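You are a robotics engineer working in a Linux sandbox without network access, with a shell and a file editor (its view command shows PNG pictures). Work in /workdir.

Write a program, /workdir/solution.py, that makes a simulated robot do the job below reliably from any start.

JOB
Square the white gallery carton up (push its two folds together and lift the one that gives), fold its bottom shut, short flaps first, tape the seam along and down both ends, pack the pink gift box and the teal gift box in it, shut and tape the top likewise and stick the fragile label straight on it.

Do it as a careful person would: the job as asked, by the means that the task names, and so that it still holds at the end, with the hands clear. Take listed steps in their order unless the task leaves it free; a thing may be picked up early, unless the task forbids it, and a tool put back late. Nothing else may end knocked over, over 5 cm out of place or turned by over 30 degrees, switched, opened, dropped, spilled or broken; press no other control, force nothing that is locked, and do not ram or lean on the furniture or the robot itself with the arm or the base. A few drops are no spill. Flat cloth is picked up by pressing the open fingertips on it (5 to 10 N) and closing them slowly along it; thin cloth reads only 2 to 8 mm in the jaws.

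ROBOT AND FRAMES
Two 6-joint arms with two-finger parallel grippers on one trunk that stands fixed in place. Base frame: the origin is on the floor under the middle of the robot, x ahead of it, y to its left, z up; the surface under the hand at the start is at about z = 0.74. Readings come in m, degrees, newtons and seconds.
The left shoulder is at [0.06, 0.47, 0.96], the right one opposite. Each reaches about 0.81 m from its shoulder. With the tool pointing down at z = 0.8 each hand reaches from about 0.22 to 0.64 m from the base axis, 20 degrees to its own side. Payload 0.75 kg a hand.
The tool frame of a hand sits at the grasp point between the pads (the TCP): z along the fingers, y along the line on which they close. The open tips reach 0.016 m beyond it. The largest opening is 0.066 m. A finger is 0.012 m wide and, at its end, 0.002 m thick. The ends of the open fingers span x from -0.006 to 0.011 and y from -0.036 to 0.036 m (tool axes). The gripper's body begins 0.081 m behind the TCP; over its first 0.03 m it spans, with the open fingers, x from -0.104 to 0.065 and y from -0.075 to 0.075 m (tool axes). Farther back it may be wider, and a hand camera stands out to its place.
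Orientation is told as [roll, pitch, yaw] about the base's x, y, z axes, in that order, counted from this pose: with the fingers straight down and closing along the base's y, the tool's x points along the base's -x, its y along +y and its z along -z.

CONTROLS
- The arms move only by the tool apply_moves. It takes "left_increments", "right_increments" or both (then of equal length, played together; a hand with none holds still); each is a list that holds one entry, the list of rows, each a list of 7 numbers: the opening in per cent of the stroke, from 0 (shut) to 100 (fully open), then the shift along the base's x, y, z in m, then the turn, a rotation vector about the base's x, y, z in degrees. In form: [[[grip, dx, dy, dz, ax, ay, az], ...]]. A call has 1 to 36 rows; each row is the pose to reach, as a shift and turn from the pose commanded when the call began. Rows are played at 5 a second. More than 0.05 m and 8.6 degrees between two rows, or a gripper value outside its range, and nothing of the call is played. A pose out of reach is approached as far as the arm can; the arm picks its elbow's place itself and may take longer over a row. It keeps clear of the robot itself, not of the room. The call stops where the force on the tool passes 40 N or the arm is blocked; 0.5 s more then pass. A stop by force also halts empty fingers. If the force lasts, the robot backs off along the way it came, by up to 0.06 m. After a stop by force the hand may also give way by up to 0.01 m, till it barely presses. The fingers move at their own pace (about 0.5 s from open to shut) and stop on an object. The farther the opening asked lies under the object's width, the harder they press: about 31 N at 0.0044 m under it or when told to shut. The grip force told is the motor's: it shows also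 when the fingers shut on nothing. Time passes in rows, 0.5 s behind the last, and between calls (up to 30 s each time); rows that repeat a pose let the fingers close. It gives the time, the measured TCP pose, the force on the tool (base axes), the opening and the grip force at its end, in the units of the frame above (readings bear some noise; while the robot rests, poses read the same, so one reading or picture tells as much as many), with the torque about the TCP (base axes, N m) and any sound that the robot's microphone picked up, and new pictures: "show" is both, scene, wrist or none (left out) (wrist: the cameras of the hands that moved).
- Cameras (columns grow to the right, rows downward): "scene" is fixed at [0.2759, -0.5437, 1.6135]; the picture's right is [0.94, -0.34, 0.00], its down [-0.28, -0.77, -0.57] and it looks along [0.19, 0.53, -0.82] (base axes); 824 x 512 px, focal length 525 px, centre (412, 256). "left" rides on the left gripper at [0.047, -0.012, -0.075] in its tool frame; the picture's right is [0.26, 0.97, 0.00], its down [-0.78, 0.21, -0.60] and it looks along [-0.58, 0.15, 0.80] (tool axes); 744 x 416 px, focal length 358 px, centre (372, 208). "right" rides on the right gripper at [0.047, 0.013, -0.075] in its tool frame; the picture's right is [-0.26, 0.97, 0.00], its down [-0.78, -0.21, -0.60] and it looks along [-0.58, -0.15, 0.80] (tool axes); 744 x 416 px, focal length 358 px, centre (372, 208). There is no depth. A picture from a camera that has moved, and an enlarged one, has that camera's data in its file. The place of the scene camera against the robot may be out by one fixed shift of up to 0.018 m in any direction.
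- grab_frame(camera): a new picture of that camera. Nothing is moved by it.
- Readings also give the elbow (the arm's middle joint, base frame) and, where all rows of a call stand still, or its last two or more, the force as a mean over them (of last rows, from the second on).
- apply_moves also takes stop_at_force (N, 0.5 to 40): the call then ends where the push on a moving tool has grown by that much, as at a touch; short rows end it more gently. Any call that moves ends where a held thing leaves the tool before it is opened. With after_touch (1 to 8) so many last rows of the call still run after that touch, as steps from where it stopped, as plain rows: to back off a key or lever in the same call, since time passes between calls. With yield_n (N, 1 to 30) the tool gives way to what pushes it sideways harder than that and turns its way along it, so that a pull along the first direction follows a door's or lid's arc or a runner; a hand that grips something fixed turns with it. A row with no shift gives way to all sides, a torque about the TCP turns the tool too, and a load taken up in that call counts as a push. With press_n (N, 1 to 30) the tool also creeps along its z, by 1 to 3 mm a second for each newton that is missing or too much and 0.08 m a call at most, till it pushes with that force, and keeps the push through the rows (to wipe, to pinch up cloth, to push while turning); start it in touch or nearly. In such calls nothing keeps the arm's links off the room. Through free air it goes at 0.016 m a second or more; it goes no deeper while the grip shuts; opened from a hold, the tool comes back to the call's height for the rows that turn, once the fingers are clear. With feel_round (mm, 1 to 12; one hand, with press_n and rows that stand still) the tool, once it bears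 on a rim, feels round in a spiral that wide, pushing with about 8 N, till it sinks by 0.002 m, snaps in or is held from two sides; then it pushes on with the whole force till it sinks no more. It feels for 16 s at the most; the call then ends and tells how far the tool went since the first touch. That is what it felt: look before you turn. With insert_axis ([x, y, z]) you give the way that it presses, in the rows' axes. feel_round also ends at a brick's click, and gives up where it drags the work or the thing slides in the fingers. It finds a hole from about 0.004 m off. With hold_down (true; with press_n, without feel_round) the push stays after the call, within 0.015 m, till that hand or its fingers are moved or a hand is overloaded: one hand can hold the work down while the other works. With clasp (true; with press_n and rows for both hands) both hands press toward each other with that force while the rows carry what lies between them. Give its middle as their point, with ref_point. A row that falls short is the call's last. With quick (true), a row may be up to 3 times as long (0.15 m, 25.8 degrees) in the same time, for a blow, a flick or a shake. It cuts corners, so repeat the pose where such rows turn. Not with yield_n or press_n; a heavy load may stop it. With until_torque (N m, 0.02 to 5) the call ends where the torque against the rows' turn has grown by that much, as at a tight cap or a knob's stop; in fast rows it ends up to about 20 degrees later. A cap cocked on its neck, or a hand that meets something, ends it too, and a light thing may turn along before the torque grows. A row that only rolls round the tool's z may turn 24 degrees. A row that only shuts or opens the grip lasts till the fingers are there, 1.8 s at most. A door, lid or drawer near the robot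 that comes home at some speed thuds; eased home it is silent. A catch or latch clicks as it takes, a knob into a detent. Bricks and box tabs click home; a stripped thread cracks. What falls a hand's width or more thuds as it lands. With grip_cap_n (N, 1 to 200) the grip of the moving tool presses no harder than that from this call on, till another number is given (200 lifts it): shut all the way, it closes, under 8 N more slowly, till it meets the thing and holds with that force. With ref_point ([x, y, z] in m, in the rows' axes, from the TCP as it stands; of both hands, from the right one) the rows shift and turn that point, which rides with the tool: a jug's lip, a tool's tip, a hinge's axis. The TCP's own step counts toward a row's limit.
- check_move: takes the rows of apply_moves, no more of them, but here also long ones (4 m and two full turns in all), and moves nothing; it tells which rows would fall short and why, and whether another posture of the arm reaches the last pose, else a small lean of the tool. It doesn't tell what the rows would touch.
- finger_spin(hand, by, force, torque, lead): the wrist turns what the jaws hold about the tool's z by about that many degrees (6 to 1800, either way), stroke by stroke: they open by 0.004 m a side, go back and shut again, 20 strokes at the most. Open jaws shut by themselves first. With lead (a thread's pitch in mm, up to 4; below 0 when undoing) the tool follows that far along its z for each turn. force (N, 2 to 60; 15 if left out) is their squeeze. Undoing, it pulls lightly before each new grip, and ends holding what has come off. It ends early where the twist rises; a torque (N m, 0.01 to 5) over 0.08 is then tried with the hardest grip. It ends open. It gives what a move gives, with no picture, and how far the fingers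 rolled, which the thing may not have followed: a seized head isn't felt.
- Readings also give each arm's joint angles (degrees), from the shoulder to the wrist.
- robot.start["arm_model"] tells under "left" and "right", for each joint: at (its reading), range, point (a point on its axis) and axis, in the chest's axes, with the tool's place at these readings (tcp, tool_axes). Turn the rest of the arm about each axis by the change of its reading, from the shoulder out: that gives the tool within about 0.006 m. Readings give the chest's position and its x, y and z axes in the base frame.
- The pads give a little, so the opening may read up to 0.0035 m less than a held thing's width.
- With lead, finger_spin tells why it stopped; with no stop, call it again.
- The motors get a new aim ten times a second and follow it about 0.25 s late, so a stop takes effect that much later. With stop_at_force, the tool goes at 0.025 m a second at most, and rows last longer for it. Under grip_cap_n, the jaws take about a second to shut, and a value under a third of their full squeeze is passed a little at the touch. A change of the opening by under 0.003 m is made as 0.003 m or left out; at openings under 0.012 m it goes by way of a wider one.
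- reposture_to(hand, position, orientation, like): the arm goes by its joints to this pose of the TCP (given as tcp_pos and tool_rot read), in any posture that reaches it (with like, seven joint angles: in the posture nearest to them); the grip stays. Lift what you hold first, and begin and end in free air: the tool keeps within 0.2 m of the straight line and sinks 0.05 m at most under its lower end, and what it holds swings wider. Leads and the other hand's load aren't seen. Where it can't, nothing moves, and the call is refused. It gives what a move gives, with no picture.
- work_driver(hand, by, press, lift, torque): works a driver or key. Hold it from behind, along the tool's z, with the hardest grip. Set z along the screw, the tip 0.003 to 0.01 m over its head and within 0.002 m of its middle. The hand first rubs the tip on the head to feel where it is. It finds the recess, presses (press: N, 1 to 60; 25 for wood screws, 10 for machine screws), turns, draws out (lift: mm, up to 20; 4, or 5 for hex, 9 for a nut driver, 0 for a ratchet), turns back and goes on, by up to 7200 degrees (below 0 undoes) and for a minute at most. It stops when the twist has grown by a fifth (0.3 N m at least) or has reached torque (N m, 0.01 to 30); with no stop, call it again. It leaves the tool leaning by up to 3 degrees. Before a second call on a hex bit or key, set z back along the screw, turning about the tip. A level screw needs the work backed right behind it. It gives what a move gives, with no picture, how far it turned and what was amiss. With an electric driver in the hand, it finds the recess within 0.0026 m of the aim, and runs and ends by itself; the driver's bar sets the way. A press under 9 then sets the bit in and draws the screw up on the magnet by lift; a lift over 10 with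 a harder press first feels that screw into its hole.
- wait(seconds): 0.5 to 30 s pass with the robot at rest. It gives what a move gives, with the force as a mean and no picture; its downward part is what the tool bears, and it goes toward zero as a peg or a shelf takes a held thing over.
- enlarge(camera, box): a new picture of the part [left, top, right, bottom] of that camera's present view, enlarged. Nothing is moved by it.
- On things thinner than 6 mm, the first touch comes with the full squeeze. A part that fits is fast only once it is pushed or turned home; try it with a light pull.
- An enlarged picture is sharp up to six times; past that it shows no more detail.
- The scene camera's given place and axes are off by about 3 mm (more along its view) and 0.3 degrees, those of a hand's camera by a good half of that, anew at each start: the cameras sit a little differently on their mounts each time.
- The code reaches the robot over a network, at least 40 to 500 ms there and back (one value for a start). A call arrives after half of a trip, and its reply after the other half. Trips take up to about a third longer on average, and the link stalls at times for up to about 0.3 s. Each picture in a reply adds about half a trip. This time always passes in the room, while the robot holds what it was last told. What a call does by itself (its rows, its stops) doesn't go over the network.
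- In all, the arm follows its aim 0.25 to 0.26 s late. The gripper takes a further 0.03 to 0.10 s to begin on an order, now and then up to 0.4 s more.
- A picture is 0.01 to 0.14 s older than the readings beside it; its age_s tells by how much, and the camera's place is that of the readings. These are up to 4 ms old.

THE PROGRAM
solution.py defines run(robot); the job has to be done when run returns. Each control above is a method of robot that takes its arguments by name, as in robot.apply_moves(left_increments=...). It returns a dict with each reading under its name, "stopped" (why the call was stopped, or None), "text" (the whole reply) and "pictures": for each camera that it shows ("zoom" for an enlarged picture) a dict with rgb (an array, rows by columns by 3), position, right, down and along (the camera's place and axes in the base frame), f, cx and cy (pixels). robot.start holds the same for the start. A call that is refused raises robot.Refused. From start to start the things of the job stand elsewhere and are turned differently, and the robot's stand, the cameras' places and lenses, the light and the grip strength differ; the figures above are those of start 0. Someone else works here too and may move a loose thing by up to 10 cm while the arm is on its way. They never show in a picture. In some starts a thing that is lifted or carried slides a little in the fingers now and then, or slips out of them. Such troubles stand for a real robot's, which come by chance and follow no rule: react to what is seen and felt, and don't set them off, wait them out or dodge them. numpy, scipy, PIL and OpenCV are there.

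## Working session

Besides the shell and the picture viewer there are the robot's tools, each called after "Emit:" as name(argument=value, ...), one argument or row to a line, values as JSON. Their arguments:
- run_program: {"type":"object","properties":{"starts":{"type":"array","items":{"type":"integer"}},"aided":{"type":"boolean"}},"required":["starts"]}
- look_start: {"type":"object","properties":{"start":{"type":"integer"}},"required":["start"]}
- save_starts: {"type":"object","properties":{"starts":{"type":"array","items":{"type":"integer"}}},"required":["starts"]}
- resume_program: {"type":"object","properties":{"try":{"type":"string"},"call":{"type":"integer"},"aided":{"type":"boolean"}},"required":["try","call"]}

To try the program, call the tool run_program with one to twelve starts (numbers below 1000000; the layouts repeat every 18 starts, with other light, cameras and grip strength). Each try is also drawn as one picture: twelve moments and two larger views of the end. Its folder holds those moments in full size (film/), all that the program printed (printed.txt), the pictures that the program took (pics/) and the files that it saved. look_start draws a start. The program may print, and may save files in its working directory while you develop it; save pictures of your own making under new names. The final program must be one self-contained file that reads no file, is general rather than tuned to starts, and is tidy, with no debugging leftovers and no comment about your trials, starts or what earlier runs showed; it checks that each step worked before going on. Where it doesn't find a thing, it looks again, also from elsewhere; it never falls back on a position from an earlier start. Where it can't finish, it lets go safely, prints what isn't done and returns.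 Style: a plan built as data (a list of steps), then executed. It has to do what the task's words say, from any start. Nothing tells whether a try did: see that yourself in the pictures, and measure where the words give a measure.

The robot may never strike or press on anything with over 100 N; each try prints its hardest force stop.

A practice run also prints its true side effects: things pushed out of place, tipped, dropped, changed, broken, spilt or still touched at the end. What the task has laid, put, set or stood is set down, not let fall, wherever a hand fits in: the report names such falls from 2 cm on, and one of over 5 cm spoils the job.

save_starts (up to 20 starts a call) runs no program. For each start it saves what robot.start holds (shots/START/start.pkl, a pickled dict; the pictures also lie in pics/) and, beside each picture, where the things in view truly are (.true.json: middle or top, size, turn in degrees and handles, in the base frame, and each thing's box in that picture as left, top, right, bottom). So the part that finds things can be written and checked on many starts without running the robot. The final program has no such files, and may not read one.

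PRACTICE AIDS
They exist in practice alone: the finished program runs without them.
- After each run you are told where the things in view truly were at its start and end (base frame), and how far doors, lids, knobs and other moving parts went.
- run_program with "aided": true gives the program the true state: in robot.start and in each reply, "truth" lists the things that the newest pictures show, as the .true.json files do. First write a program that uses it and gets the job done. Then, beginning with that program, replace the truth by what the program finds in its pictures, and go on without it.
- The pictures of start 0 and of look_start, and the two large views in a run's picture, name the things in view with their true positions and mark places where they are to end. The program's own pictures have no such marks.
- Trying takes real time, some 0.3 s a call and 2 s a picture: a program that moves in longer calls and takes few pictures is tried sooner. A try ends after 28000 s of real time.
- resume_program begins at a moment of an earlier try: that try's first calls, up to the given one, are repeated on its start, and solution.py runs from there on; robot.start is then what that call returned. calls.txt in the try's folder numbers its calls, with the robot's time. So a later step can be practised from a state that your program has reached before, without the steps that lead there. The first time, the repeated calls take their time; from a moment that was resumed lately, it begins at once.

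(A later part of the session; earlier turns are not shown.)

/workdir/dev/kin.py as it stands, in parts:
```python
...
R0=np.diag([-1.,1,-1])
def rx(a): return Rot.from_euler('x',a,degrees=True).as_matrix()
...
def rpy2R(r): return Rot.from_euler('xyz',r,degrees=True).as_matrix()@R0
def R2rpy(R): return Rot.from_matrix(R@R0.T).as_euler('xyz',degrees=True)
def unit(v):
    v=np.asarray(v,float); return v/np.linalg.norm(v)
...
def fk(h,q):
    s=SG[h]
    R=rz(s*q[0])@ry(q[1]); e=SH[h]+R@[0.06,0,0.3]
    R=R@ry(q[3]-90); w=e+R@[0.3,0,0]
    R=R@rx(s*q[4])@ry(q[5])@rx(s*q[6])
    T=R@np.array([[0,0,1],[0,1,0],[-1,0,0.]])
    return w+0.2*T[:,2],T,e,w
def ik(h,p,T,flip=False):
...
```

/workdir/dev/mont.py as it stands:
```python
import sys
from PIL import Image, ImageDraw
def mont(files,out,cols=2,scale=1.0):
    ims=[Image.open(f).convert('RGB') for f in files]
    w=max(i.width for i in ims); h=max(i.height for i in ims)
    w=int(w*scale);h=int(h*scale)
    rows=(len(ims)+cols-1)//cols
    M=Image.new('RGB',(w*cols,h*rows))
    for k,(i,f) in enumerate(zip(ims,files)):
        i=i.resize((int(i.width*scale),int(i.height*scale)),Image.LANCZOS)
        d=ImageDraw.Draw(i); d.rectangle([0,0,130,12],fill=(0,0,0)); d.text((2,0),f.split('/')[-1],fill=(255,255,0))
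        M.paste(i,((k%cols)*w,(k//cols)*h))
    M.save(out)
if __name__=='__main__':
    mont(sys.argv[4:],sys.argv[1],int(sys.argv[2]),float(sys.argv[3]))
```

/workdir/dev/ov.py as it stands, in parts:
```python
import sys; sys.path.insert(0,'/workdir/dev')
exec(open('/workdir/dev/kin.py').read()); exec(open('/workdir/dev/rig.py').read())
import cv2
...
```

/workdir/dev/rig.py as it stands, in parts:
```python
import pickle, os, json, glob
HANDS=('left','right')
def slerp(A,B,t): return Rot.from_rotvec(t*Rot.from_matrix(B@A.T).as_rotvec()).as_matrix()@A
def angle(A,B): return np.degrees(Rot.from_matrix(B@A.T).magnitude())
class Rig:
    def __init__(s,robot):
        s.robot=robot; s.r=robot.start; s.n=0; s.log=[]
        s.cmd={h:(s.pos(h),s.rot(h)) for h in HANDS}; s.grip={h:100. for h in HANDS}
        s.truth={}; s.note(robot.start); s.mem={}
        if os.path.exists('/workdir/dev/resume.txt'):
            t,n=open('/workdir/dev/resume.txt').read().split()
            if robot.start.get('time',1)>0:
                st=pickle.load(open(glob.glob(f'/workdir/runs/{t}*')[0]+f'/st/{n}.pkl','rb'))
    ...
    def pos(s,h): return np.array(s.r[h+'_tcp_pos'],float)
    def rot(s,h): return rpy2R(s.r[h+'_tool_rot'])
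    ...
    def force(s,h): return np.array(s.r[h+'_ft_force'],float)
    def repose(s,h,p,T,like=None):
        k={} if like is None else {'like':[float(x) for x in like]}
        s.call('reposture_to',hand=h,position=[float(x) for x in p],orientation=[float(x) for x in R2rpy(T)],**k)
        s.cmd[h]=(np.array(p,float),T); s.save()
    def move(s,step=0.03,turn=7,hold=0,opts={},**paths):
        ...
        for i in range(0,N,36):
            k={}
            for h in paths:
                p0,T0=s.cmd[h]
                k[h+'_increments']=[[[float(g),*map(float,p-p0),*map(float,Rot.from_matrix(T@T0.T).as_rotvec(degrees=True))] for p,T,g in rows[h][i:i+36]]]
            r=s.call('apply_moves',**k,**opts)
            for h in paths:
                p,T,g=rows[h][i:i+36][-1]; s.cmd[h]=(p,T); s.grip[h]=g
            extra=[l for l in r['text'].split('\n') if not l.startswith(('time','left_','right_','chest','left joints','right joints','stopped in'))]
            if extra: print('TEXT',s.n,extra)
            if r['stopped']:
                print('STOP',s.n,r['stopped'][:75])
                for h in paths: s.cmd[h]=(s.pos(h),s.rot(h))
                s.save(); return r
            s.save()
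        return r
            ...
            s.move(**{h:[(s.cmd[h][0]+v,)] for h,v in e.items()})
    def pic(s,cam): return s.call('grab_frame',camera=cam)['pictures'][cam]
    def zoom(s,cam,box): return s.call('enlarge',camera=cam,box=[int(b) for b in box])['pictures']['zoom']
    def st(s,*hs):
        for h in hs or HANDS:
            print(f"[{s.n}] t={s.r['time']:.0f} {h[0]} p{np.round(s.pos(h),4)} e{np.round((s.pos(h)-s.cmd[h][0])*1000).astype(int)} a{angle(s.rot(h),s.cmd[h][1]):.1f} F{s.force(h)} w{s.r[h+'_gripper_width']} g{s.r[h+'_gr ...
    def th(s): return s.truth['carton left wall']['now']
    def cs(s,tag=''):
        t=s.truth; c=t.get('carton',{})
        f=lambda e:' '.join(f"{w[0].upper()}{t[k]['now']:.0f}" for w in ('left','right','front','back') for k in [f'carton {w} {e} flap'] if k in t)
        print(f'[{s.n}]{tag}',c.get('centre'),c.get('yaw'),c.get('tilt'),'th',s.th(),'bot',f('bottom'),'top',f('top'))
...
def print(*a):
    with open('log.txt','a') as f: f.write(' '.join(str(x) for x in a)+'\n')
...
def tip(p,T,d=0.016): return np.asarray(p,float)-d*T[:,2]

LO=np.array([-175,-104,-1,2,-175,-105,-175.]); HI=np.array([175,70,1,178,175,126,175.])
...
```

View /workdir/pics/m.png

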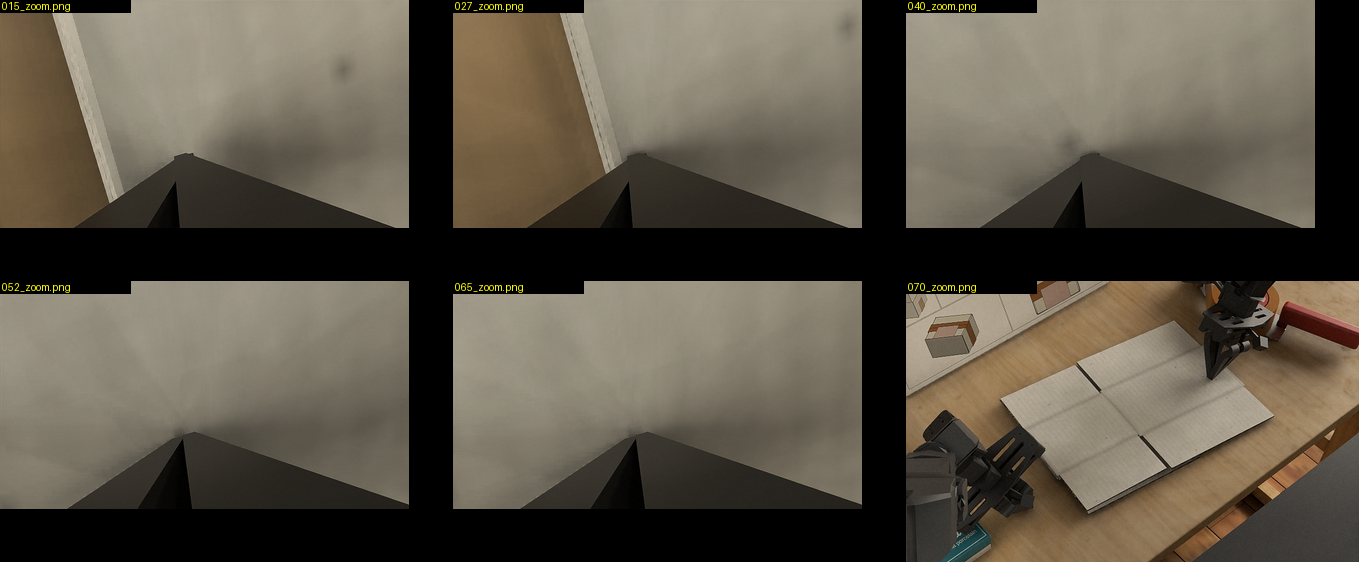

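```bash
cd /workdir; sed -i "s/'right joints','stopped in'/'right joints','stopped in','stops so far'/" dev/rig.py; cat > dev/e6.py <<'E'
def run(robot):
    g=Rig(robot); rng=np.random.default_rng(int(abs(robot.start['left_tcp_pos'][0]*1e4)))
    data=[]
    C={'left':np.array([0.38,0.2,0.95]),'right':np.array([0.38,-0.2,0.95])}
    for h in HANDS: g.repose(h,C[h],R0)
    def rec():
        data.append({h:(ik(h,*g.cmd[h]),ik(h,g.pos(h),g.rot(h)),g.q(h),g.force(h)) for h in HANDS})
    rec()
    for i in range(90):
        goal={}
        for h in HANDS:
            while 1:
                if i%6==0:
                    p=C[h]+rng.uniform(-1,1,3)*[0.12,0.08,0.08]; T=Rot.from_rotvec(rng.uniform(-1,1,3)*[25,25,50],degrees=True).as_matrix()@R0
                else:
                    sc=rng.choice([0.004,0.01,0.03]); p=g.cmd[h][0]+rng.uniform(-1,1,3)*sc; T=Rot.from_rotvec(rng.uniform(-1,1,3)*sc*150,degrees=True).as_matrix()@g.cmd[h][1]
                q=ik(h,p,T)
                if q is not None and q[1]<60 and 20<q[5]<120 and abs(q[6])<160 and p[2]>0.86: break
            goal[h]=[(p,T)]
        g.move(**goal); rec()
    pickle.dump(data,open('data.pkl','wb'))
E
dev/mk dev/e6.py
```

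```text
(no output)
```

Emit:
run_program(
  starts=[7,1],
)

```text
start 7: the program ran to its end; ended at 113 s after 92 calls; force stops 0; side effects: none; picture: runs/010_start7/film.png
truly, at the start (base frame, m): white gallery carton middle [0.42, -0.02, 0.742], turned -90.0 degrees; pink gift box middle [0.302, 0.265, 0.757], turned -81.0 degrees; white gallery carton inside top [0.375, -0.02, 0.813], turned -90.0 degrees; teal gift box middle [0.408, 0.231, 0.757], turned -88.0 degrees; fragile label middle [0.542, 0.253, 0.815], turned -86.0 degrees; white gallery carton left bottom flap middle [0.338, 0.01, 0.748], turned to 0.0 degrees (shut 90.0, open 0.0); white gallery carton front bottom flap middle [0.334, -0.02, 0.742], turned to 0.0 degrees (shut 90.0, open 0.0); white gallery carton left wall middle [0.42, 0.01, 0.748], turned to 2.0 degrees (shut 90.0, open 0.0); white gallery carton back bottom flap middle [0.334, -0.16, 0.751], turned to 0.0 degrees (shut 90.0, open 0.0); white gallery carton back wall middle [0.42, -0.16, 0.751], turned to 178.0 degrees (shut 90.0, open 0.0); white gallery carton left top flap middle [0.502, 0.01, 0.748], turned to 0.0 degrees (shut 90.0, open 0.0); white gallery carton front top flap middle [0.506, -0.02, 0.742], turned to 0.0 degrees (shut 90.0, open 0.0); white gallery carton back top flap middle [0.506, -0.16, 0.751], turned to 0.0 degrees (shut 90.0, open 0.0); label feeder middle [0.568, 0.254, 0.777], turned -86.0 degrees
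truly, at the end (base frame, m): white gallery carton middle [0.42, -0.02, 0.742], turned -90.0 degrees; pink gift box middle [0.302, 0.265, 0.757], turned -81.0 degrees; white gallery carton inside top [0.375, -0.02, 0.813], turned -90.0 degrees; teal gift box middle [0.408, 0.231, 0.757], turned -88.0 degrees; fragile label middle [0.542, 0.253, 0.815], turned -86.0 degrees; white gallery carton back bottom flap middle [0.334, -0.16, 0.751], turned to 0.0 degrees (shut 90.0, open 0.0); white gallery carton back wall middle [0.42, -0.16, 0.751], turned to 178.0 degrees (shut 90.0, open 0.0); label feeder middle [0.568, 0.254, 0.777], turned -86.0 degrees; red tape gun middle [0.45, -0.435, 0.769], turned 20.0 degrees; white gallery carton back top flap middle [0.506, -0.16, 0.751], turned to 0.0 degrees (shut 90.0, open 0.0); white gallery carton front bottom flap middle [0.334, -0.02, 0.742], turned to 0.0 degrees (shut 90.0, open 0.0); white gallery carton left wall middle [0.42, 0.01, 0.748], turned to 2.0 degrees (shut 90.0, open 0.0); white gallery carton left bottom flap middle [0.338, 0.01, 0.748], turned to 0.0 degrees (shut 90.0, open 0.0); white gallery carton left top flap middle [0.502, 0.01, 0.748], turned to 0.0 degrees (shut 90.0, open 0.0); white gallery carton front top flap middle [0.506, -0.02, 0.742], turned to 0.0 degrees (shut 90.0, open 0.0)
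truly, parts that move: white gallery carton left bottom flap turns from 90 (shut) to 0 (open) degrees: 0 at the start, 0 to 0 on the way, 0 at the end; white gallery carton front bottom flap turns from 90 (shut) to 0 (open) degrees: 0 at the start, 0 to 0 on the way, 0 at the end; white gallery carton left wall turns from 90 (shut) to 0 (open) degrees: 2 at the start, 2 to 2 on the way, 2 at the end; white gallery carton back bottom flap turns from 90 (shut) to 0 (open) degrees: 0 at the start, 0 to 0 on the way, 0 at the end; white gallery carton back wall turns from 90 (shut) to 0 (open) degrees: 178 at the start, 178 to 178 on the way, 178 at the end; white gallery carton left top flap turns from 90 (shut) to 0 (open) degrees: 0 at the start, 0 to 0 on the way, 0 at the end; white gallery carton front top flap turns from 90 (shut) to 0 (open) degrees: 0 at the start, 0 to 0 on the way, 0 at the end; white gallery carton back top flap turns from 90 (shut) to 0 (open) degrees: 0 at the start, 0 to 0 on the way, 0 at the end

start 1: the program ran to its end; ended at 117 s after 92 calls; force stops 0; side effects: none; picture: runs/010_start1/film.png
truly, at the start (base frame, m): pink gift box middle [0.409, 0.09, 0.757], turned -75.0 degrees; white gallery carton inside top [0.475, -0.17, 0.813], turned -90.0 degrees; teal gift box middle [0.528, 0.114, 0.757], turned -74.0 degrees; fragile label middle [0.648, 0.107, 0.815], turned -89.0 degrees; white gallery carton front bottom flap middle [0.434, -0.17, 0.742], turned to 0.0 degrees (shut 90.0, open 0.0); white gallery carton left bottom flap middle [0.438, -0.14, 0.748], turned to 0.0 degrees (shut 90.0, open 0.0); white gallery carton back bottom flap middle [0.434, -0.31, 0.751], turned to 0.0 degrees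 (shut 90.0, open 0.0); white gallery carton right bottom flap middle [0.438, -0.34, 0.744], turned to -0.0 degrees (shut 90.0, open 0.0); white gallery carton left wall middle [0.52, -0.14, 0.748], turned to 2.0 degrees (shut 90.0, open 0.0); white gallery carton back wall middle [0.52, -0.31, 0.751], turned to 178.0 degrees (shut 90.0, open 0.0); white gallery carton right wall middle [0.52, -0.34, 0.744], turned to 2.0 degrees (shut 90.0, open 0.0); white gallery carton left top flap middle [0.602, -0.14, 0.748], turned to 0.0 degrees (shut 90.0, open 0.0); white gallery carton front top flap middle [0.606, -0.17, 0.742], turned to 0.0 degrees (shut 90.0, open 0.0); white gallery carton back top flap middle [0.606, -0.31, 0.751], turned to 0.0 degrees (shut 90.0, open 0.0); white gallery carton right top flap middle [0.602, -0.34, 0.744], turned to -0.0 degrees (shut 90.0, open 0.0)
truly, at the end (base frame, m): pink gift box middle [0.409, 0.09, 0.757], turned -75.0 degrees; white gallery carton inside top [0.475, -0.17, 0.813], turned -90.0 degrees; teal gift box middle [0.528, 0.114, 0.757], turned -74.0 degrees; fragile label middle [0.648, 0.107, 0.815], turned -89.0 degrees; label feeder middle [0.674, 0.107, 0.777], turned -89.0 degrees; white gallery carton back bottom flap middle [0.434, -0.31, 0.751], turned to 0.0 degrees (shut 90.0, open 0.0); white gallery carton front bottom flap middle [0.434, -0.17, 0.742], turned to 0.0 degrees (shut 90.0, open 0.0); white gallery carton left bottom flap middle [0.438, -0.14, 0.748], turned to 0.0 degrees (shut 90.0, open 0.0); white gallery carton right bottom flap middle [0.438, -0.34, 0.744], turned to -0.0 degrees (shut 90.0, open 0.0); white gallery carton back wall middle [0.52, -0.31, 0.751], turned to 178.0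 degrees (shut 90.0, open 0.0); white gallery carton left wall middle [0.52, -0.14, 0.748], turned to 2.0 degrees (shut 90.0, open 0.0); white gallery carton right wall middle [0.52, -0.34, 0.744], turned to 2.0 degrees (shut 90.0, open 0.0); white gallery carton back top flap middle [0.606, -0.31, 0.751], turned to 0.0 degrees (shut 90.0, open 0.0); white gallery carton front top flap middle [0.606, -0.17, 0.742], turned to 0.0 degrees (shut 90.0, open 0.0); white gallery carton left top flap middle [0.602, -0.14, 0.748], turned to 0.0 degrees (shut 90.0, open 0.0); white gallery carton right top flap middle [0.602, -0.34, 0.744], turned to -0.0 degrees (shut 90.0, open 0.0)
truly, parts that move: white gallery carton front bottom flap turns from 90 (shut) to 0 (open) degrees: 0 at the start, 0 to 0 on the way, 0 at the end; white gallery carton left bottom flap turns from 90 (shut) to 0 (open) degrees: 0 at the start, 0 to 0 on the way, 0 at the end; white gallery carton back bottom flap turns from 90 (shut) to 0 (open) degrees: 0 at the start, 0 to 0 on the way, 0 at the end; white gallery carton right bottom flap turns from 90 (shut) to 0 (open) degrees: -0 at the start, -0 to -0 on the way, -0 at the end; white gallery carton left wall turns from 90 (shut) to 0 (open) degrees: 2 at the start, 2 to 2 on the way, 2 at the end; white gallery carton back wall turns from 90 (shut) to 0 (open) degrees: 178 at the start, 178 to 178 on the way, 178 at the end; white gallery carton right wall turns from 90 (shut) to 0 (open) degrees: 2 at the start, 2 to 2 on the way, 2 at the end; white gallery carton left top flap turns from 90 (shut) to 0 (open) degrees: 0 at the start, 0 to 0 on the way, 0 at the end
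```

```bash
cd /workdir; cat runs/01[01]*/log.txt | head; python3 -c "import matplotlib" ; cat > dev/a1.py <<'E'
import pickle,numpy as np,glob,cv2
img=np.full((4*200,6*260,3),255,np.uint8)
for r,f in enumerate(sorted(glob.glob('/workdir/runs/01[01]*/data.pkl'))):
    d=pickle.load(open(f,'rb'))
    for k,h in enumerate(('left','right')):
        c=np.array([x[h][0] for x in d]); m=np.array([x[h][1] for x in d])
        e=m-c; dq=np.diff(c,axis=0)
        for jj,j in enumerate((0,1,3,4,5,6)):
            x0,y0=jj*260+130,(r*2+k)*200+100
            cv2.line(img,(x0-120,y0),(x0+120,y0),(200,200,200)); cv2.line(img,(x0,y0-95),(x0,y0+95),(200,200,200))
            for a,b in zip(dq[:,j],e[1:,j]): cv2.circle(img,(int(x0+np.arcsinh(a)*28),int(y0-b*45)),2,(0,0,200),-1)
            up=e[1:,j][dq[:,j]>2]; dn=e[1:,j][dq[:,j]<-2]
            print(r,h,j,'up %.2f+-%.2f dn %.2f+-%.2f'%(up.mean(),up.std(),dn.mean(),dn.std()))
cv2.imwrite('/workdir/pics/m.png',img)
E
python3 dev/a1.py
```

```text
0 left 0 up -0.18+-0.16 dn 0.20+-0.10
0 left 1 up 0.27+-0.54 dn 2.14+-0.62
0 left 3 up -0.14+-0.45 dn 0.71+-0.89
0 left 4 up -0.34+-0.18 dn 0.25+-0.15
0 left 5 up -0.40+-0.39 dn 0.32+-0.28
0 left 6 up -0.26+-0.30 dn 0.33+-0.22
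0 right 0 up -0.22+-0.11 dn 0.16+-0.12
0 right 1 up 0.08+-0.27 dn 2.21+-0.55
0 right 3 up -0.26+-0.29 dn 1.06+-0.46
0 right 4 up -0.40+-0.23 dn 0.29+-0.21
0 right 5 up -0.51+-0.31 dn 0.31+-0.28
0 right 6 up -0.30+-0.16 dn 0.25+-0.22
1 left 0 up -0.28+-0.23 dn 0.33+-0.19
1 left 1 up 0.11+-0.24 dn 2.06+-0.57
1 left 3 up -0.15+-0.37 dn 1.16+-0.52
1 left 4 up -0.33+-0.19 dn 0.33+-0.21
1 left 5 up -0.44+-0.28 dn 0.32+-0.34
1 left 6 up -0.26+-0.32 dn 0.48+-0.31
1 right 0 up -0.34+-0.13 dn 0.18+-0.15
1 right 1 up 0.20+-0.29 dn 2.20+-0.34
1 right 3 up -0.18+-0.31 dn 0.89+-0.32
1 right 4 up -0.26+-0.28 dn 0.35+-0.22
1 right 5 up -0.34+-0.25 dn 0.31+-0.21
1 right 6 up -0.35+-0.25 dn 0.26+-0.21cat: 'runs/01[01]*/log.txt': No such file or directory
Traceback (most recent call last):
  File "<string>", line 1, in <module>
    import matplotlib
ModuleNotFoundError: No module named 'matplotlib'
```

View /workdir/pics/m.png

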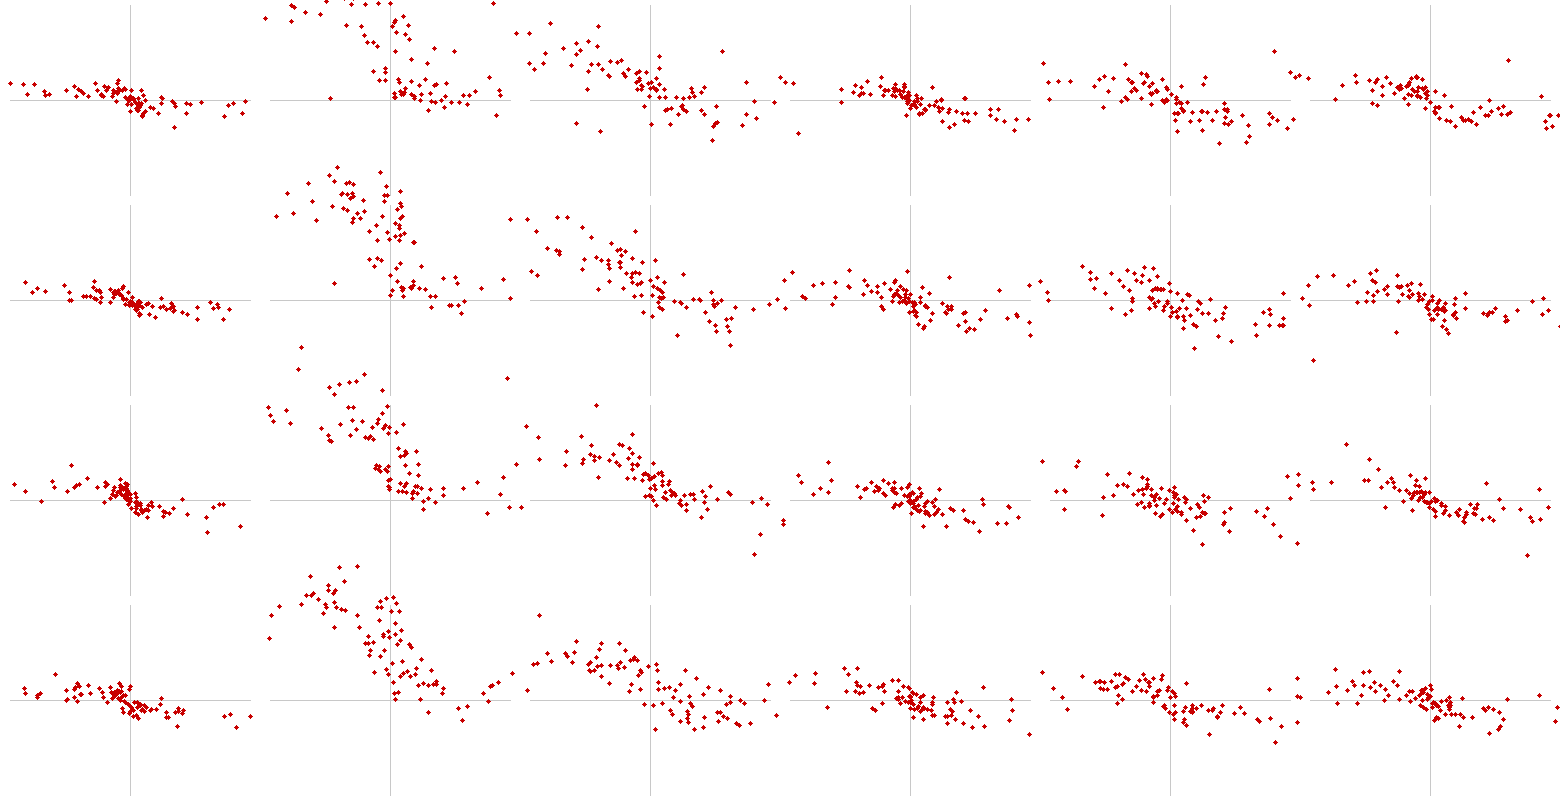

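```bash
cd /workdir; cat > dev/a2.py <<'E'
import pickle,numpy as np,glob
from scipy.optimize import least_squares
D=[]
for f in sorted(glob.glob('/workdir/runs/010*/data.pkl')):
    d=pickle.load(open(f,'rb'))
    for h in ('left','right'):
        c=np.array([x[h][0] for x in d]); m=np.array([x[h][1] for x in d]); D.append((c,m))
def tau(q):
    a=np.radians(q[:,1]+11.3); b=np.radians(q[:,1]+q[:,3]-90)
    w=np.cos(b)*np.cos(np.radians(q[:,5]))-np.sin(b)*np.sin(np.radians(q[:,5]))*np.cos(np.radians(q[:,4]))
    return np.sin(a),np.cos(b),w
for j in (0,1,3,4,5,6):
    def res(x,D=D):
        out=[]
        for c,m in D:
            e=(m-c)[:,j]; dq=np.diff(c[:,j]); s,cb,w=tau(c[1:])
            b=x[0]+x[1]*s+x[2]*w; f=x[3]+x[4]*s
            tgt=b-np.sign(dq)*f
            k=np.exp(-np.abs(dq)/abs(x[5]))*x[6]
            ok=np.arange(len(dq))%6!=0
            out.append((e[1:]-(tgt+(e[:-1]-tgt)*k))[ok])
        return np.concatenate(out)
    r=least_squares(res,[0,0,0,.3,0,1,0.9],loss='soft_l1',f_scale=0.2)
    print(j,np.round(r.x,2),'rms %.2f mad %.2f'%(r.fun.std(),np.median(abs(r.fun))*1.48))
E
python3 dev/a2.py
```

```text
0 [-0.03  0.05  0.03  0.25 -0.08  0.32  0.82] rms 0.12 mad 0.10
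1 [0.55 1.41 0.07 1.09 0.3  1.24 1.04] rms 0.23 mad 0.18
3 [ 0.36  0.04  0.3   0.54 -0.01  0.68  0.9 ] rms 0.37 mad 0.24
4 [ 0.02 -0.03  0.01  0.37 -0.18  1.58  0.61] rms 0.18 mad 0.14
5 [-0.01 -0.01  0.05  0.3   0.07  0.79  0.69] rms 0.25 mad 0.22
6 [-0.01 -0.04  0.01  0.34 -0.14  0.33  0.74] rms 0.22 mad 0.16
```

```bash
cd /workdir
python3 - <<'E'
s=open('/workdir/dev/rig.py').read()
a=s.index('class Rig:'); b=s.index('    def pic(s,cam)')
s=s[:a]+'''FRIC=np.array([0.22,1.0,0,0.5,0.28,0.3,0.28])
def sag(q): return np.array([0,0.5+1.35*np.sin(np.radians(q[1]+11.3)),0,0.35,0,0,0])
def near_ik(h,p,T,q):
    c=[ik(h,p,T,f) for f in (False,True)]
    if c[0] is None: raise RuntimeError(f'{h} out of reach {np.round(p,3)}')
    c=[q+(x-q+180)%360-180 for x in c]
    n=min(c,key=lambda x:np.abs(x-q).sum())
    if (n<LO).any() or (n>HI).any(): raise RuntimeError(f'{h} limit {np.round(n)} {np.round(p,3)}')
    return n
class Rig:
    KEEP=('cmd','aim','lead','trim','grip','mem','truth')
    def __init__(s,robot):
        s.robot=robot; s.r=robot.start; s.n=0
        s.cmd={h:(s.pos(h),s.rot(h)) for h in HANDS}; s.aim=dict(s.cmd); s.grip={h:100. for h in HANDS}
        s.lead={h:np.zeros(7) for h in HANDS}; s.trim={h:np.zeros(3) for h in HANDS}
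        s.truth={}; s.note(robot.start); s.mem={}
        if os.path.exists('/workdir/dev/resume.txt'):
            t,n=open('/workdir/dev/resume.txt').read().split()
            s.__dict__.update(pickle.load(open(glob.glob(f'/workdir/runs/{t}*')[0]+f'/st/{n}.pkl','rb'))); s.n=int(n); s.note(robot.start)
    def note(s,r):
        for t in r.get('truth') or []: s.truth[t['name'].replace('white gallery ','')]=t
    def save(s):
        os.makedirs('st',exist_ok=True); pickle.dump({k:getattr(s,k) for k in s.KEEP+('r',) if k!='r'}|{'r':{k:v for k,v in s.r.items() if k!='pictures'}},open(f'st/{s.n}.pkl','wb'))
    def call(s,name,**k):
        s.save()
        r=getattr(s.robot,name)(**k); s.n+=1; s.note(r)
        s.r={**s.r,**r}; s.save()
        return r
    def pos(s,h): return np.array(s.r[h+'_tcp_pos'],float)
    def rot(s,h): return rpy2R(s.r[h+'_tool_rot'])
    def q(s,h): return np.array(s.r[h+'_joint angles'],float)
    def force(s,h): return np.array(s.r[h+'_ft_force'],float)
    def repose(s,h,p,T,like=None):
        like=ik(h,p,T) if like is None else like
        s.call('reposture_to',hand=h,position=[float(x) for x in p],orientation=[float(x) for x in R2rpy(T)],like=[float(x) for x in like])
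        s.cmd[h]=(np.array(p,float),T); s.sync(h); s.save()
    def sync(s,h):
        s.aim[h]=(s.pos(h),s.rot(h)); s.trim[h]=np.zeros(3)
        s.lead[h]=near_ik(h,*s.cmd[h],s.q(h))-near_ik(h,*s.aim[h],s.q(h))
    def move(s,step=0.03,turn=5.5,hold=0,opts={},**paths):
        "paths: hand=[(p,T,grip)...]; None keeps"
        n=max(len(v) for v in paths.values()); rows={h:[] for h in paths}
        cur={h:(*s.aim[h],s.grip[h]) for h in paths}
        for i in range(n):
            nxt={}
            for h,v in paths.items():
                w=tuple(v[min(i,len(v)-1)])+(None,None)
                nxt[h]=tuple(cur[h][j] if w[j] is None else (np.array(w[j],float) if j<2 else w[j]) for j in range(3))
            m=max(1,*[int(np.ceil(max(np.linalg.norm(nxt[h][0]-cur[h][0])/step,angle(cur[h][1],nxt[h][1])/turn)-1e-6)) for h in paths])
            for h in paths:
                a,b=cur[h],nxt[h]
                rows[h]+=[(a[0]+(b[0]-a[0])*t,slerp(a[1],b[1],t),a[2]+(b[2]-a[2])*t) for t in np.arange(1,m+1)/m]
            cur=nxt
        out={}
        for h in paths:
            rows[h]+=[rows[h][-1]]*hold
            q=near_ik(h,*s.aim[h],s.q(h)); lead=s.lead[h]; out[h]=[]
            for p,T,gr in rows[h]:
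                qn=near_ik(h,p,T,q); dq=qn-q; q=qn
                lead=lead+(np.sign(dq)*FRIC-sag(q)-lead)*(1-np.exp(-np.abs(dq)/0.25))
                pc,Tc=fk(h,q+lead)[:2]
                out[h].append((pc+s.trim[h],Tc,gr,lead))
        N=len(next(iter(rows.values())))
        for i in range(0,N,36):
            k={}
            for h in paths:
                p0,T0=s.cmd[h]
                k[h+'_increments']=[[[float(g),*map(float,p-p0),*map(float,Rot.from_matrix(T@T0.T).as_rotvec(degrees=True))] for p,T,g,_ in out[h][i:i+36]]]
            r=s.call('apply_moves',**k,**opts)
            extra=[l for l in r['text'].split('\\n') if not l.startswith(('time','left_','right_','chest','left joints','right joints','stopped in','stops so far'))]
            if extra: print('TEXT',s.n,extra)
            if r['stopped']:
                j=int(re.search(r'row (\\d+)',r['stopped']).group(1))-1 if 'row ' in r['stopped'] else 0
                if 'as was asked' not in r['stopped']: print('STOP',s.n,r['stopped'])
                for h in paths:
                    if "row's line" in r['stopped']:
                        line=[s.cmd[h]]+[o[:2] for o in out[h][i:i+36]]
                        (a,_),(b,T)=line[j],line[j+1]; u=unit(b-a+1e-9)
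                        s.cmd[h]=(a+u*((s.pos(h)-a)@u),T)
                    else: s.cmd[h]=(s.pos(h),s.rot(h))
                    s.grip[h]=out[h][i+j][2]; s.sync(h)
                s.save(); return r
            for h in paths:
                p,T,s.grip[h],s.lead[h]=out[h][i:i+36][-1]; s.cmd[h]=(p,T); s.aim[h]=rows[h][i:i+36][-1][:2]
            s.save()
        return r
    def servo(s,*hs,tol=0.001,n=3,axes=(1,1,1)):
        for _ in range(n):
            e={h:(s.aim[h][0]-s.pos(h))*axes for h in hs}
            e={h:v for h,v in e.items() if np.abs(v).max()>tol}
            if not e: break
            goal={h:[s.aim[h]] for h in e}
            for h,v in e.items(): s.aim[h]=(s.aim[h][0]-v,s.aim[h][1]); s.trim[h]=s.trim[h]+0.5*v
            s.move(**goal)
'''+s[b:]
s=s.replace('import pickle, os, json, glob','import pickle, os, json, glob, re')
s=s.replace("s.pos(h)-s.cmd[h][0]","s.pos(h)-s.aim[h][0]").replace("angle(s.rot(h),s.cmd[h][1])","angle(s.rot(h),s.aim[h][1])")
open('/workdir/dev/rig.py','w').write(s)
E
cat > dev/e5.py <<'E'
def run(robot):
    g=Rig(robot)
    cx,cy,_=g.truth['carton']['centre']
    TL=rx(-30)@R0; TR=rx(22)@R0
    g.repose('left',tip([cx,cy+0.12,0.86],TL),TL); g.repose('right',tip([cx,cy-0.26,0.86],TR),TR)
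    g.move(left=[(None,None,0),(tip([cx,cy+0.115,0.76],TL),TL)],right=[(None,None,0),(tip([cx,cy-0.255,0.76],TR),TR)]); g.st()
    g.move(left=[(tip([cx,cy+0.115,0.72],TL),)],step=0.003,opts=dict(stop_at_force=14))
    g.move(right=[(tip([cx,cy-0.255,0.72],TR),)],step=0.003,opts=dict(stop_at_force=14)); g.st()
    L=g.pos('left'); R=g.pos('right')
    for dz in (0.007,0.005,0.003,0.009):
        print('dz',dz)
        cy2=g.truth['carton']['centre'][1]-cy
        L1=L+[0,cy2,0]; R1=R+[0,cy2,dz]
        g.move(right=[(R1+[0,-0.005,0],TR),(R1+[0,0.005,0],)],left=[(L1+[0,0.005,0.001],TL),(L1+[0,-0.005,0.0],)],step=0.005); g.st('right'); g.servo('right',axes=(0,0,1),tol=0.0007); g.st('right')
        g.move(left=[(L1+[0,-0.02,0],)],right=[(R1+[0,0.02,0],)],step=0.005); g.cs(' touch'); g.st()
        g.zoom('right',[282,60,462,160])
        for d,z in ((0.030,0.002),(0.034,0.010)):
            r=g.move(left=[(L1+[0,-d+0.004,0],)],right=[(R1+[0,d+0.004,z],)],step=0.004,hold=12); g.st('right'); g.cs()
            if g.th()>6 or r['stopped']: break
        if g.th()>6: break
        g.move(left=[(L1+[0,-0.015,0.001],),(L1+[0,0.01,0.002],)],right=[(R1+[0,0.015,0],),(R1+[0,-0.01,0],)],step=0.01)
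    g.zoom('scene',[330,120,630,340]); g.cs()
E
dev/mk dev/e5.py
```

```text
(no output)
```

Emit:
run_program(
  starts=[7],
  aided=true,
)

```text
start 7: the program ran to its end; ended at 72 s after 36 calls; force stops 0; side effects: pk coral is still touched; picture: runs/011_start7/film.png
truly, at the start (base frame, m): white gallery carton middle [0.42, -0.02, 0.742], turned -90.0 degrees; pink gift box middle [0.302, 0.265, 0.757], turned -81.0 degrees; white gallery carton inside top [0.375, -0.02, 0.813], turned -90.0 degrees; teal gift box middle [0.408, 0.231, 0.757], turned -88.0 degrees; fragile label middle [0.542, 0.253, 0.815], turned -86.0 degrees; white gallery carton left bottom flap middle [0.338, 0.01, 0.748], turned to 0.0 degrees (shut 90.0, open 0.0); white gallery carton front bottom flap middle [0.334, -0.02, 0.742], turned to 0.0 degrees (shut 90.0, open 0.0); white gallery carton left wall middle [0.42, 0.01, 0.748], turned to 2.0 degrees (shut 90.0, open 0.0); white gallery carton back bottom flap middle [0.334, -0.16, 0.751], turned to 0.0 degrees (shut 90.0, open 0.0); white gallery carton back wall middle [0.42, -0.16, 0.751], turned to 178.0 degrees (shut 90.0, open 0.0); white gallery carton left top flap middle [0.502, 0.01, 0.748], turned to 0.0 degrees (shut 90.0, open 0.0); white gallery carton front top flap middle [0.506, -0.02, 0.742], turned to 0.0 degrees (shut 90.0, open 0.0); white gallery carton back top flap middle [0.506, -0.16, 0.751], turned to 0.0 degrees (shut 90.0, open 0.0); label feeder middle [0.568, 0.254, 0.777], turned -86.0 degrees
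truly, at the end (base frame, m): white gallery carton middle [0.413, 0.08, 0.742], turned -88.0 degrees; pink gift box middle [0.302, 0.265, 0.757], turned -81.0 degrees; white gallery carton inside top [0.369, 0.078, 0.813], turned -88.0 degrees; teal gift box middle [0.408, 0.259, 0.757], turned -87.0 degrees; fragile label middle [0.542, 0.253, 0.815], turned -86.0 degrees; white gallery carton left wall middle [0.412, 0.11, 0.748], turned to 2.0 degrees (shut 90.0, open 0.0); white gallery carton left top flap middle [0.494, 0.114, 0.748], turned to 0.0 degrees (shut 90.0, open 0.0); white gallery carton left bottom flap middle [0.33, 0.107, 0.748], turned to 0.0 degrees (shut 90.0, open 0.0); white gallery carton right wall middle [0.421, -0.09, 0.744], turned to 2.0 degrees (shut 90.0, open 0.0); white gallery carton front top flap middle [0.499, 0.084, 0.742], turned to 0.0 degrees (shut 90.0, open 0.0); white gallery carton front bottom flap middle [0.327, 0.077, 0.742], turned to 0.0 degrees (shut 90.0, open 0.0); white gallery carton back wall middle [0.419, -0.059, 0.751], turned to 178.0 degrees (shut 90.0, open 0.0); label feeder middle [0.568, 0.254, 0.777], turned -86.0 degrees; white gallery carton back bottom flap middle [0.333, -0.063, 0.751], turned to 0.0 degrees (shut 90.0, open 0.0); white gallery carton back top flap middle [0.505, -0.056, 0.751], turned to 0.0 degrees (shut 90.0, open 0.0); red tape gun middle [0.45, -0.435, 0.769], turned 20.0 degrees
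truly, parts that move: white gallery carton left bottom flap turns from 90 (shut) to 0 (open) degrees: 0 at the start, 0 to 0 on the way, 0 at the end; white gallery carton front bottom flap turns from 90 (shut) to 0 (open) degrees: 0 at the start, 0 to 0 on the way, 0 at the end; white gallery carton left wall turns from 90 (shut) to 0 (open) degrees: 2 at the start, 2 to 2 on the way, 2 at the end; white gallery carton back bottom flap turns from 90 (shut) to 0 (open) degrees: 0 at the start, 0 to 0 on the way, 0 at the end; white gallery carton back wall turns from 90 (shut) to 0 (open) degrees: 178 at the start, 178 to 178 on the way, 178 at the end; white gallery carton left top flap turns from 90 (shut) to 0 (open) degrees: 0 at the start, 0 to 0 on the way, 0 at the end; white gallery carton front top flap turns from 90 (shut) to 0 (open) degrees: 0 at the start, 0 to 0 on the way, 0 at the end; white gallery carton back top flap turns from 90 (shut) to 0 (open) degrees: 0 at the start, 0 to 0 on the way, 0 at the end
```

```bash
cd /workdir; R=$(dev/last); echo $R; cat $R/log.txt; python3 dev/mont.py pics/m.png 3 0.55 $(ls $R/pics/*zoom.png | head -6)
```

```text
/workdir/runs/011_start7
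[3] t=6 l p[0.4194 0.1018 0.7762] e[-1 -1  2] a0.4 F[-3.2  5.3  4.5] w0.0 g19.8
[3] t=6 r p[ 0.4201 -0.2797  0.7776] e[0 1 3] a0.2 F[ 4.  -0.8  3.6] w0.0 g20.5
[5] t=12 l p[0.421  0.1006 0.7585] e[0 0 0] a0.7 F[-3.6  1.8  2.1] w0.0 g20.6
[5] t=12 r p[ 0.4217 -0.2796  0.7561] e[0 0 0] a0.0 F[-0.9 -0.6  2.4] w0.0 g20.6
dz 0.007
[6] t=14 r p[ 0.427  -0.2738  0.7712] e[5 1 8] a0.7 F[-7.1 -3.1  0.8] w0.0 g20.8
[9] t=16 r p[ 0.4271 -0.2724  0.7641] e[5 2 1] a0.8 F[-8.3 -3.7  3.7] w0.0 g20.5
[10] touch [0.419, -0.01, 0.742] -89.0 0 th 2.0 bot L0 F0 B0 top L0 F0 B0
[10] t=18 l p[0.4217 0.0805 0.7723] e[ 1  0 14] a0.6 F[-8.   6.8  2.9] w0.0 g20.4
[10] t=18 r p[ 0.4264 -0.258   0.7633] e[5 2 0] a0.9 F[-9.1 -4.8  4. ] w0.0 g20.6
[12] t=22 r p[ 0.4268 -0.2449  0.7664] e[5 1 1] a0.9 F[-8.9 -4.5  2.5] w0.0 g20.6
[12] [0.419, 0.003, 0.742] -89.0 0 th 2.0 bot L0 F0 B0 top L0 F0 B0
[13] t=26 r p[ 0.4256 -0.2386  0.7746] e[4 3 1] a0.6 F[-1.7  0.2 -6.7] w0.0 g20.3
[13] [0.419, 0.005, 0.742] -89.0 0 th 2.0 bot L0 F0 B0 top L0 F0 B0
dz 0.005
[15] t=30 r p[ 0.4259 -0.2479  0.7615] e[4 2 0] a0.8 F[-7.8 -3.7  4.2] w0.0 g20.5
[15] t=30 r p[ 0.4259 -0.2479  0.7615] e[4 2 0] a0.8 F[-7.8 -3.7  4.2] w0.0 g20.5
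[16] touch [0.418, 0.015, 0.742] -89.0 0 th 2.0 bot L0 F0 B0 top L0 F0 B0
[16] t=32 l p[0.4229 0.1049 0.7722] e[ 2 -1 14] a0.8 F[-8.4  6.4  3.5] w0.0 g21.0
[16] t=32 r p[ 0.4264 -0.2327  0.7624] e[5 2 1] a0.7 F[-9.6 -5.2  4.3] w0.0 g20.5
[18] t=36 r p[ 0.4266 -0.218   0.7641] e[5 3 1] a0.9 F[-6.8 -4.5  2.8] w0.0 g20.3
[18] [0.417, 0.029, 0.742] -88.0 0 th 2.0 bot L0 F0 B0 top L0 F0 B0
[19] t=40 r p[ 0.4252 -0.2143  0.7729] e[4 2 2] a0.5 F[-0.6  0.2 -7.3] w0.0 g20.3
[19] [0.417, 0.03, 0.742] -88.0 0 th 2.0 bot L0 F0 B0 top L0 F0 B0
dz 0.003
[21] t=44 r p[ 0.4246 -0.2234  0.7602] e[3 1 1] a0.8 F[-8.7 -4.7  4. ] w0.0 g20.3
[24] t=47 r p[ 0.4264 -0.2219  0.7599] e[5 3 1] a1.1 F[-7.8 -2.6  3.7] w0.0 g20.2
[25] touch [0.416, 0.039, 0.742] -88.0 0 th 2.0 bot L0 F0 B0 top L0 F0 B0
[25] t=48 l p[0.4216 0.13   0.7721] e[ 1 -1 14] a0.7 F[-6.4  6.   4.5] w0.0 g20.3
[25] t=48 r p[ 0.4267 -0.2081  0.7592] e[5 2 0] a1.0 F[-9.8 -5.4  4.9] w0.0 g20.5
[27] t=53 r p[ 0.4252 -0.1933  0.7611] e[4 2 0] a0.7 F[-8.2 -5.8  3.5] w0.0 g20.2
[27] [0.415, 0.054, 0.742] -88.0 0 th 2.0 bot L0 F0 B0 top L0 F0 B0
[28] t=56 r p[ 0.4256 -0.1883  0.7696] e[4 3 0] a0.8 F[ 1.3  0.3 -6. ] w0.0 g21.0
[28] [0.415, 0.057, 0.742] -88.0 0 th 2.0 bot L0 F0 B0 top L0 F0 B0
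dz 0.009
[30] t=61 r p[ 0.4243 -0.1954  0.7646] e[ 3  2 -1] a0.8 F[-9.4 -6.2  2.8] w0.0 g20.7
[30] t=61 r p[ 0.4243 -0.1954  0.7646] e[ 3  2 -1] a0.8 F[-9.4 -6.2  2.8] w0.0 g20.7
[31] touch [0.414, 0.066, 0.742] -88.0 0 th 2.0 bot L0 F0 B0 top L0 F0 B0
[31] t=62 l p[0.4225 0.1564 0.7724] e[ 2 -1 14] a0.7 F[-8.2  4.4  4.4] w0.0 g20.5
[31] t=62 r p[ 0.4251 -0.1805  0.7647] e[3 2 0] a0.7 F[-9.6 -6.   3.6] w0.0 g21.0
[33] t=66 r p[ 0.4253 -0.1671  0.767 ] e[4 2 0] a0.7 F[-7.7 -5.9  2.6] w0.0 g20.1
[33] [0.413, 0.079, 0.742] -88.0 0 th 2.0 bot L0 F0 B0 top L0 F0 B0
[34] t=70 r p[ 0.4248 -0.1629  0.7746] e[ 3  2 -1] a0.4 F[ 1.4 -0.1 -6.6] w0.0 g20.7
[34] [0.413, 0.08, 0.742] -88.0 0 th 2.0 bot L0 F0 B0 top L0 F0 B0
[36] [0.413, 0.08, 0.742] -88.0 0 th 2.0 bot L0 F0 B0 top L0 F0 B0
```

View /workdir/pics/m.png

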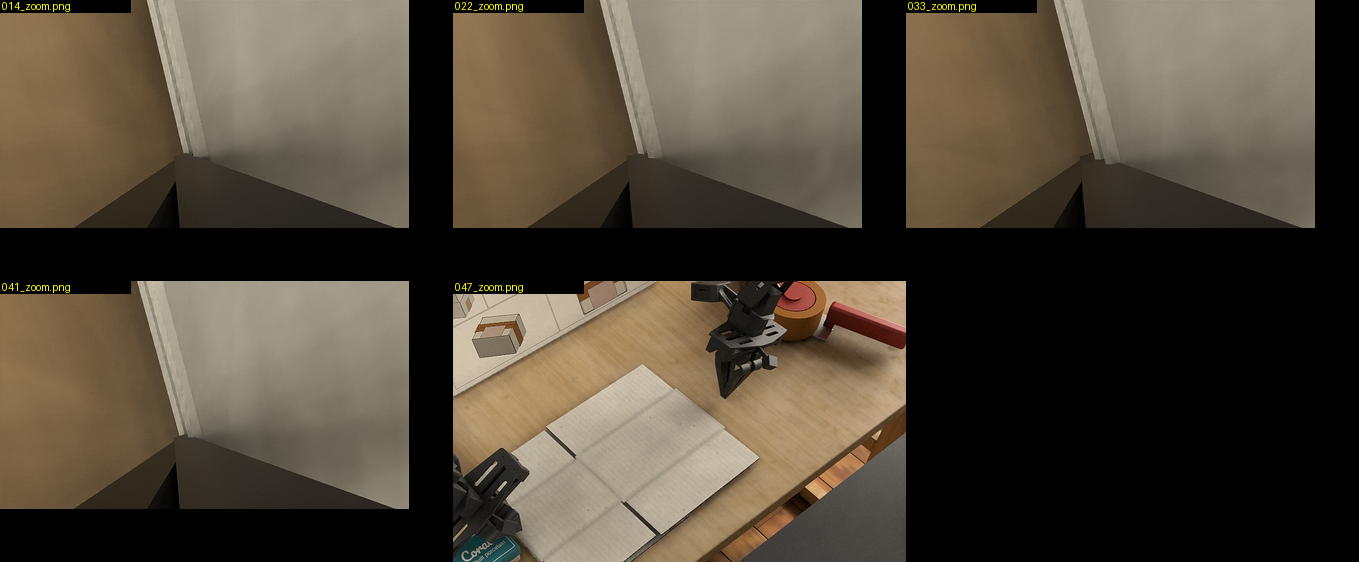

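```bash
cd /workdir
python3 - <<'E'
s=open('/workdir/dev/rig.py').read()
a=s.index('''                    if "row's line" in r['stopped']:'''); b=s.index("                    s.grip[h]=out[h][i+j][2]")
s=s[:a]+'''                    q=near_ik(h,s.pos(h),s.rot(h),s.q(h)); rest=fk(h,q-sag(q))[:2]
                    if "row's line" in r['stopped']:
                        line=[s.cmd[h]]+[o[:2] for o in out[h][i:i+36]]
                        (a,_),(b,T)=line[j],line[j+1]; u=unit(b-a+1e-9)
                        s.cmd[h]=(a+u*((s.pos(h)-a)@u)+rest[0]-s.pos(h)-0*u,T) if 0 else (a+u*((rest[0]-a)@u),T)
                    else: s.cmd[h]=rest
'''+s[b:]
open('/workdir/dev/rig.py','w').write(s)
E
sed -i 's/g.st(.right.); g.servo(.right.,axes=(0,0,1),tol=0.0007); g.st(.right.)/g.st(); g.servo("right",axes=(0,0,1),tol=0.0007)/; s/L1+\[0,-0.005,0.0\],)\],step/L1+[0,-0.005,-0.001],)],step/' dev/e5.py; sed -i 's/L=g.pos(.left.); R=/L=g.pos("left")-[0,0,0.001]; R=/' dev/e5.py; dev/mk dev/e5.py
```

```text
(no output)
```

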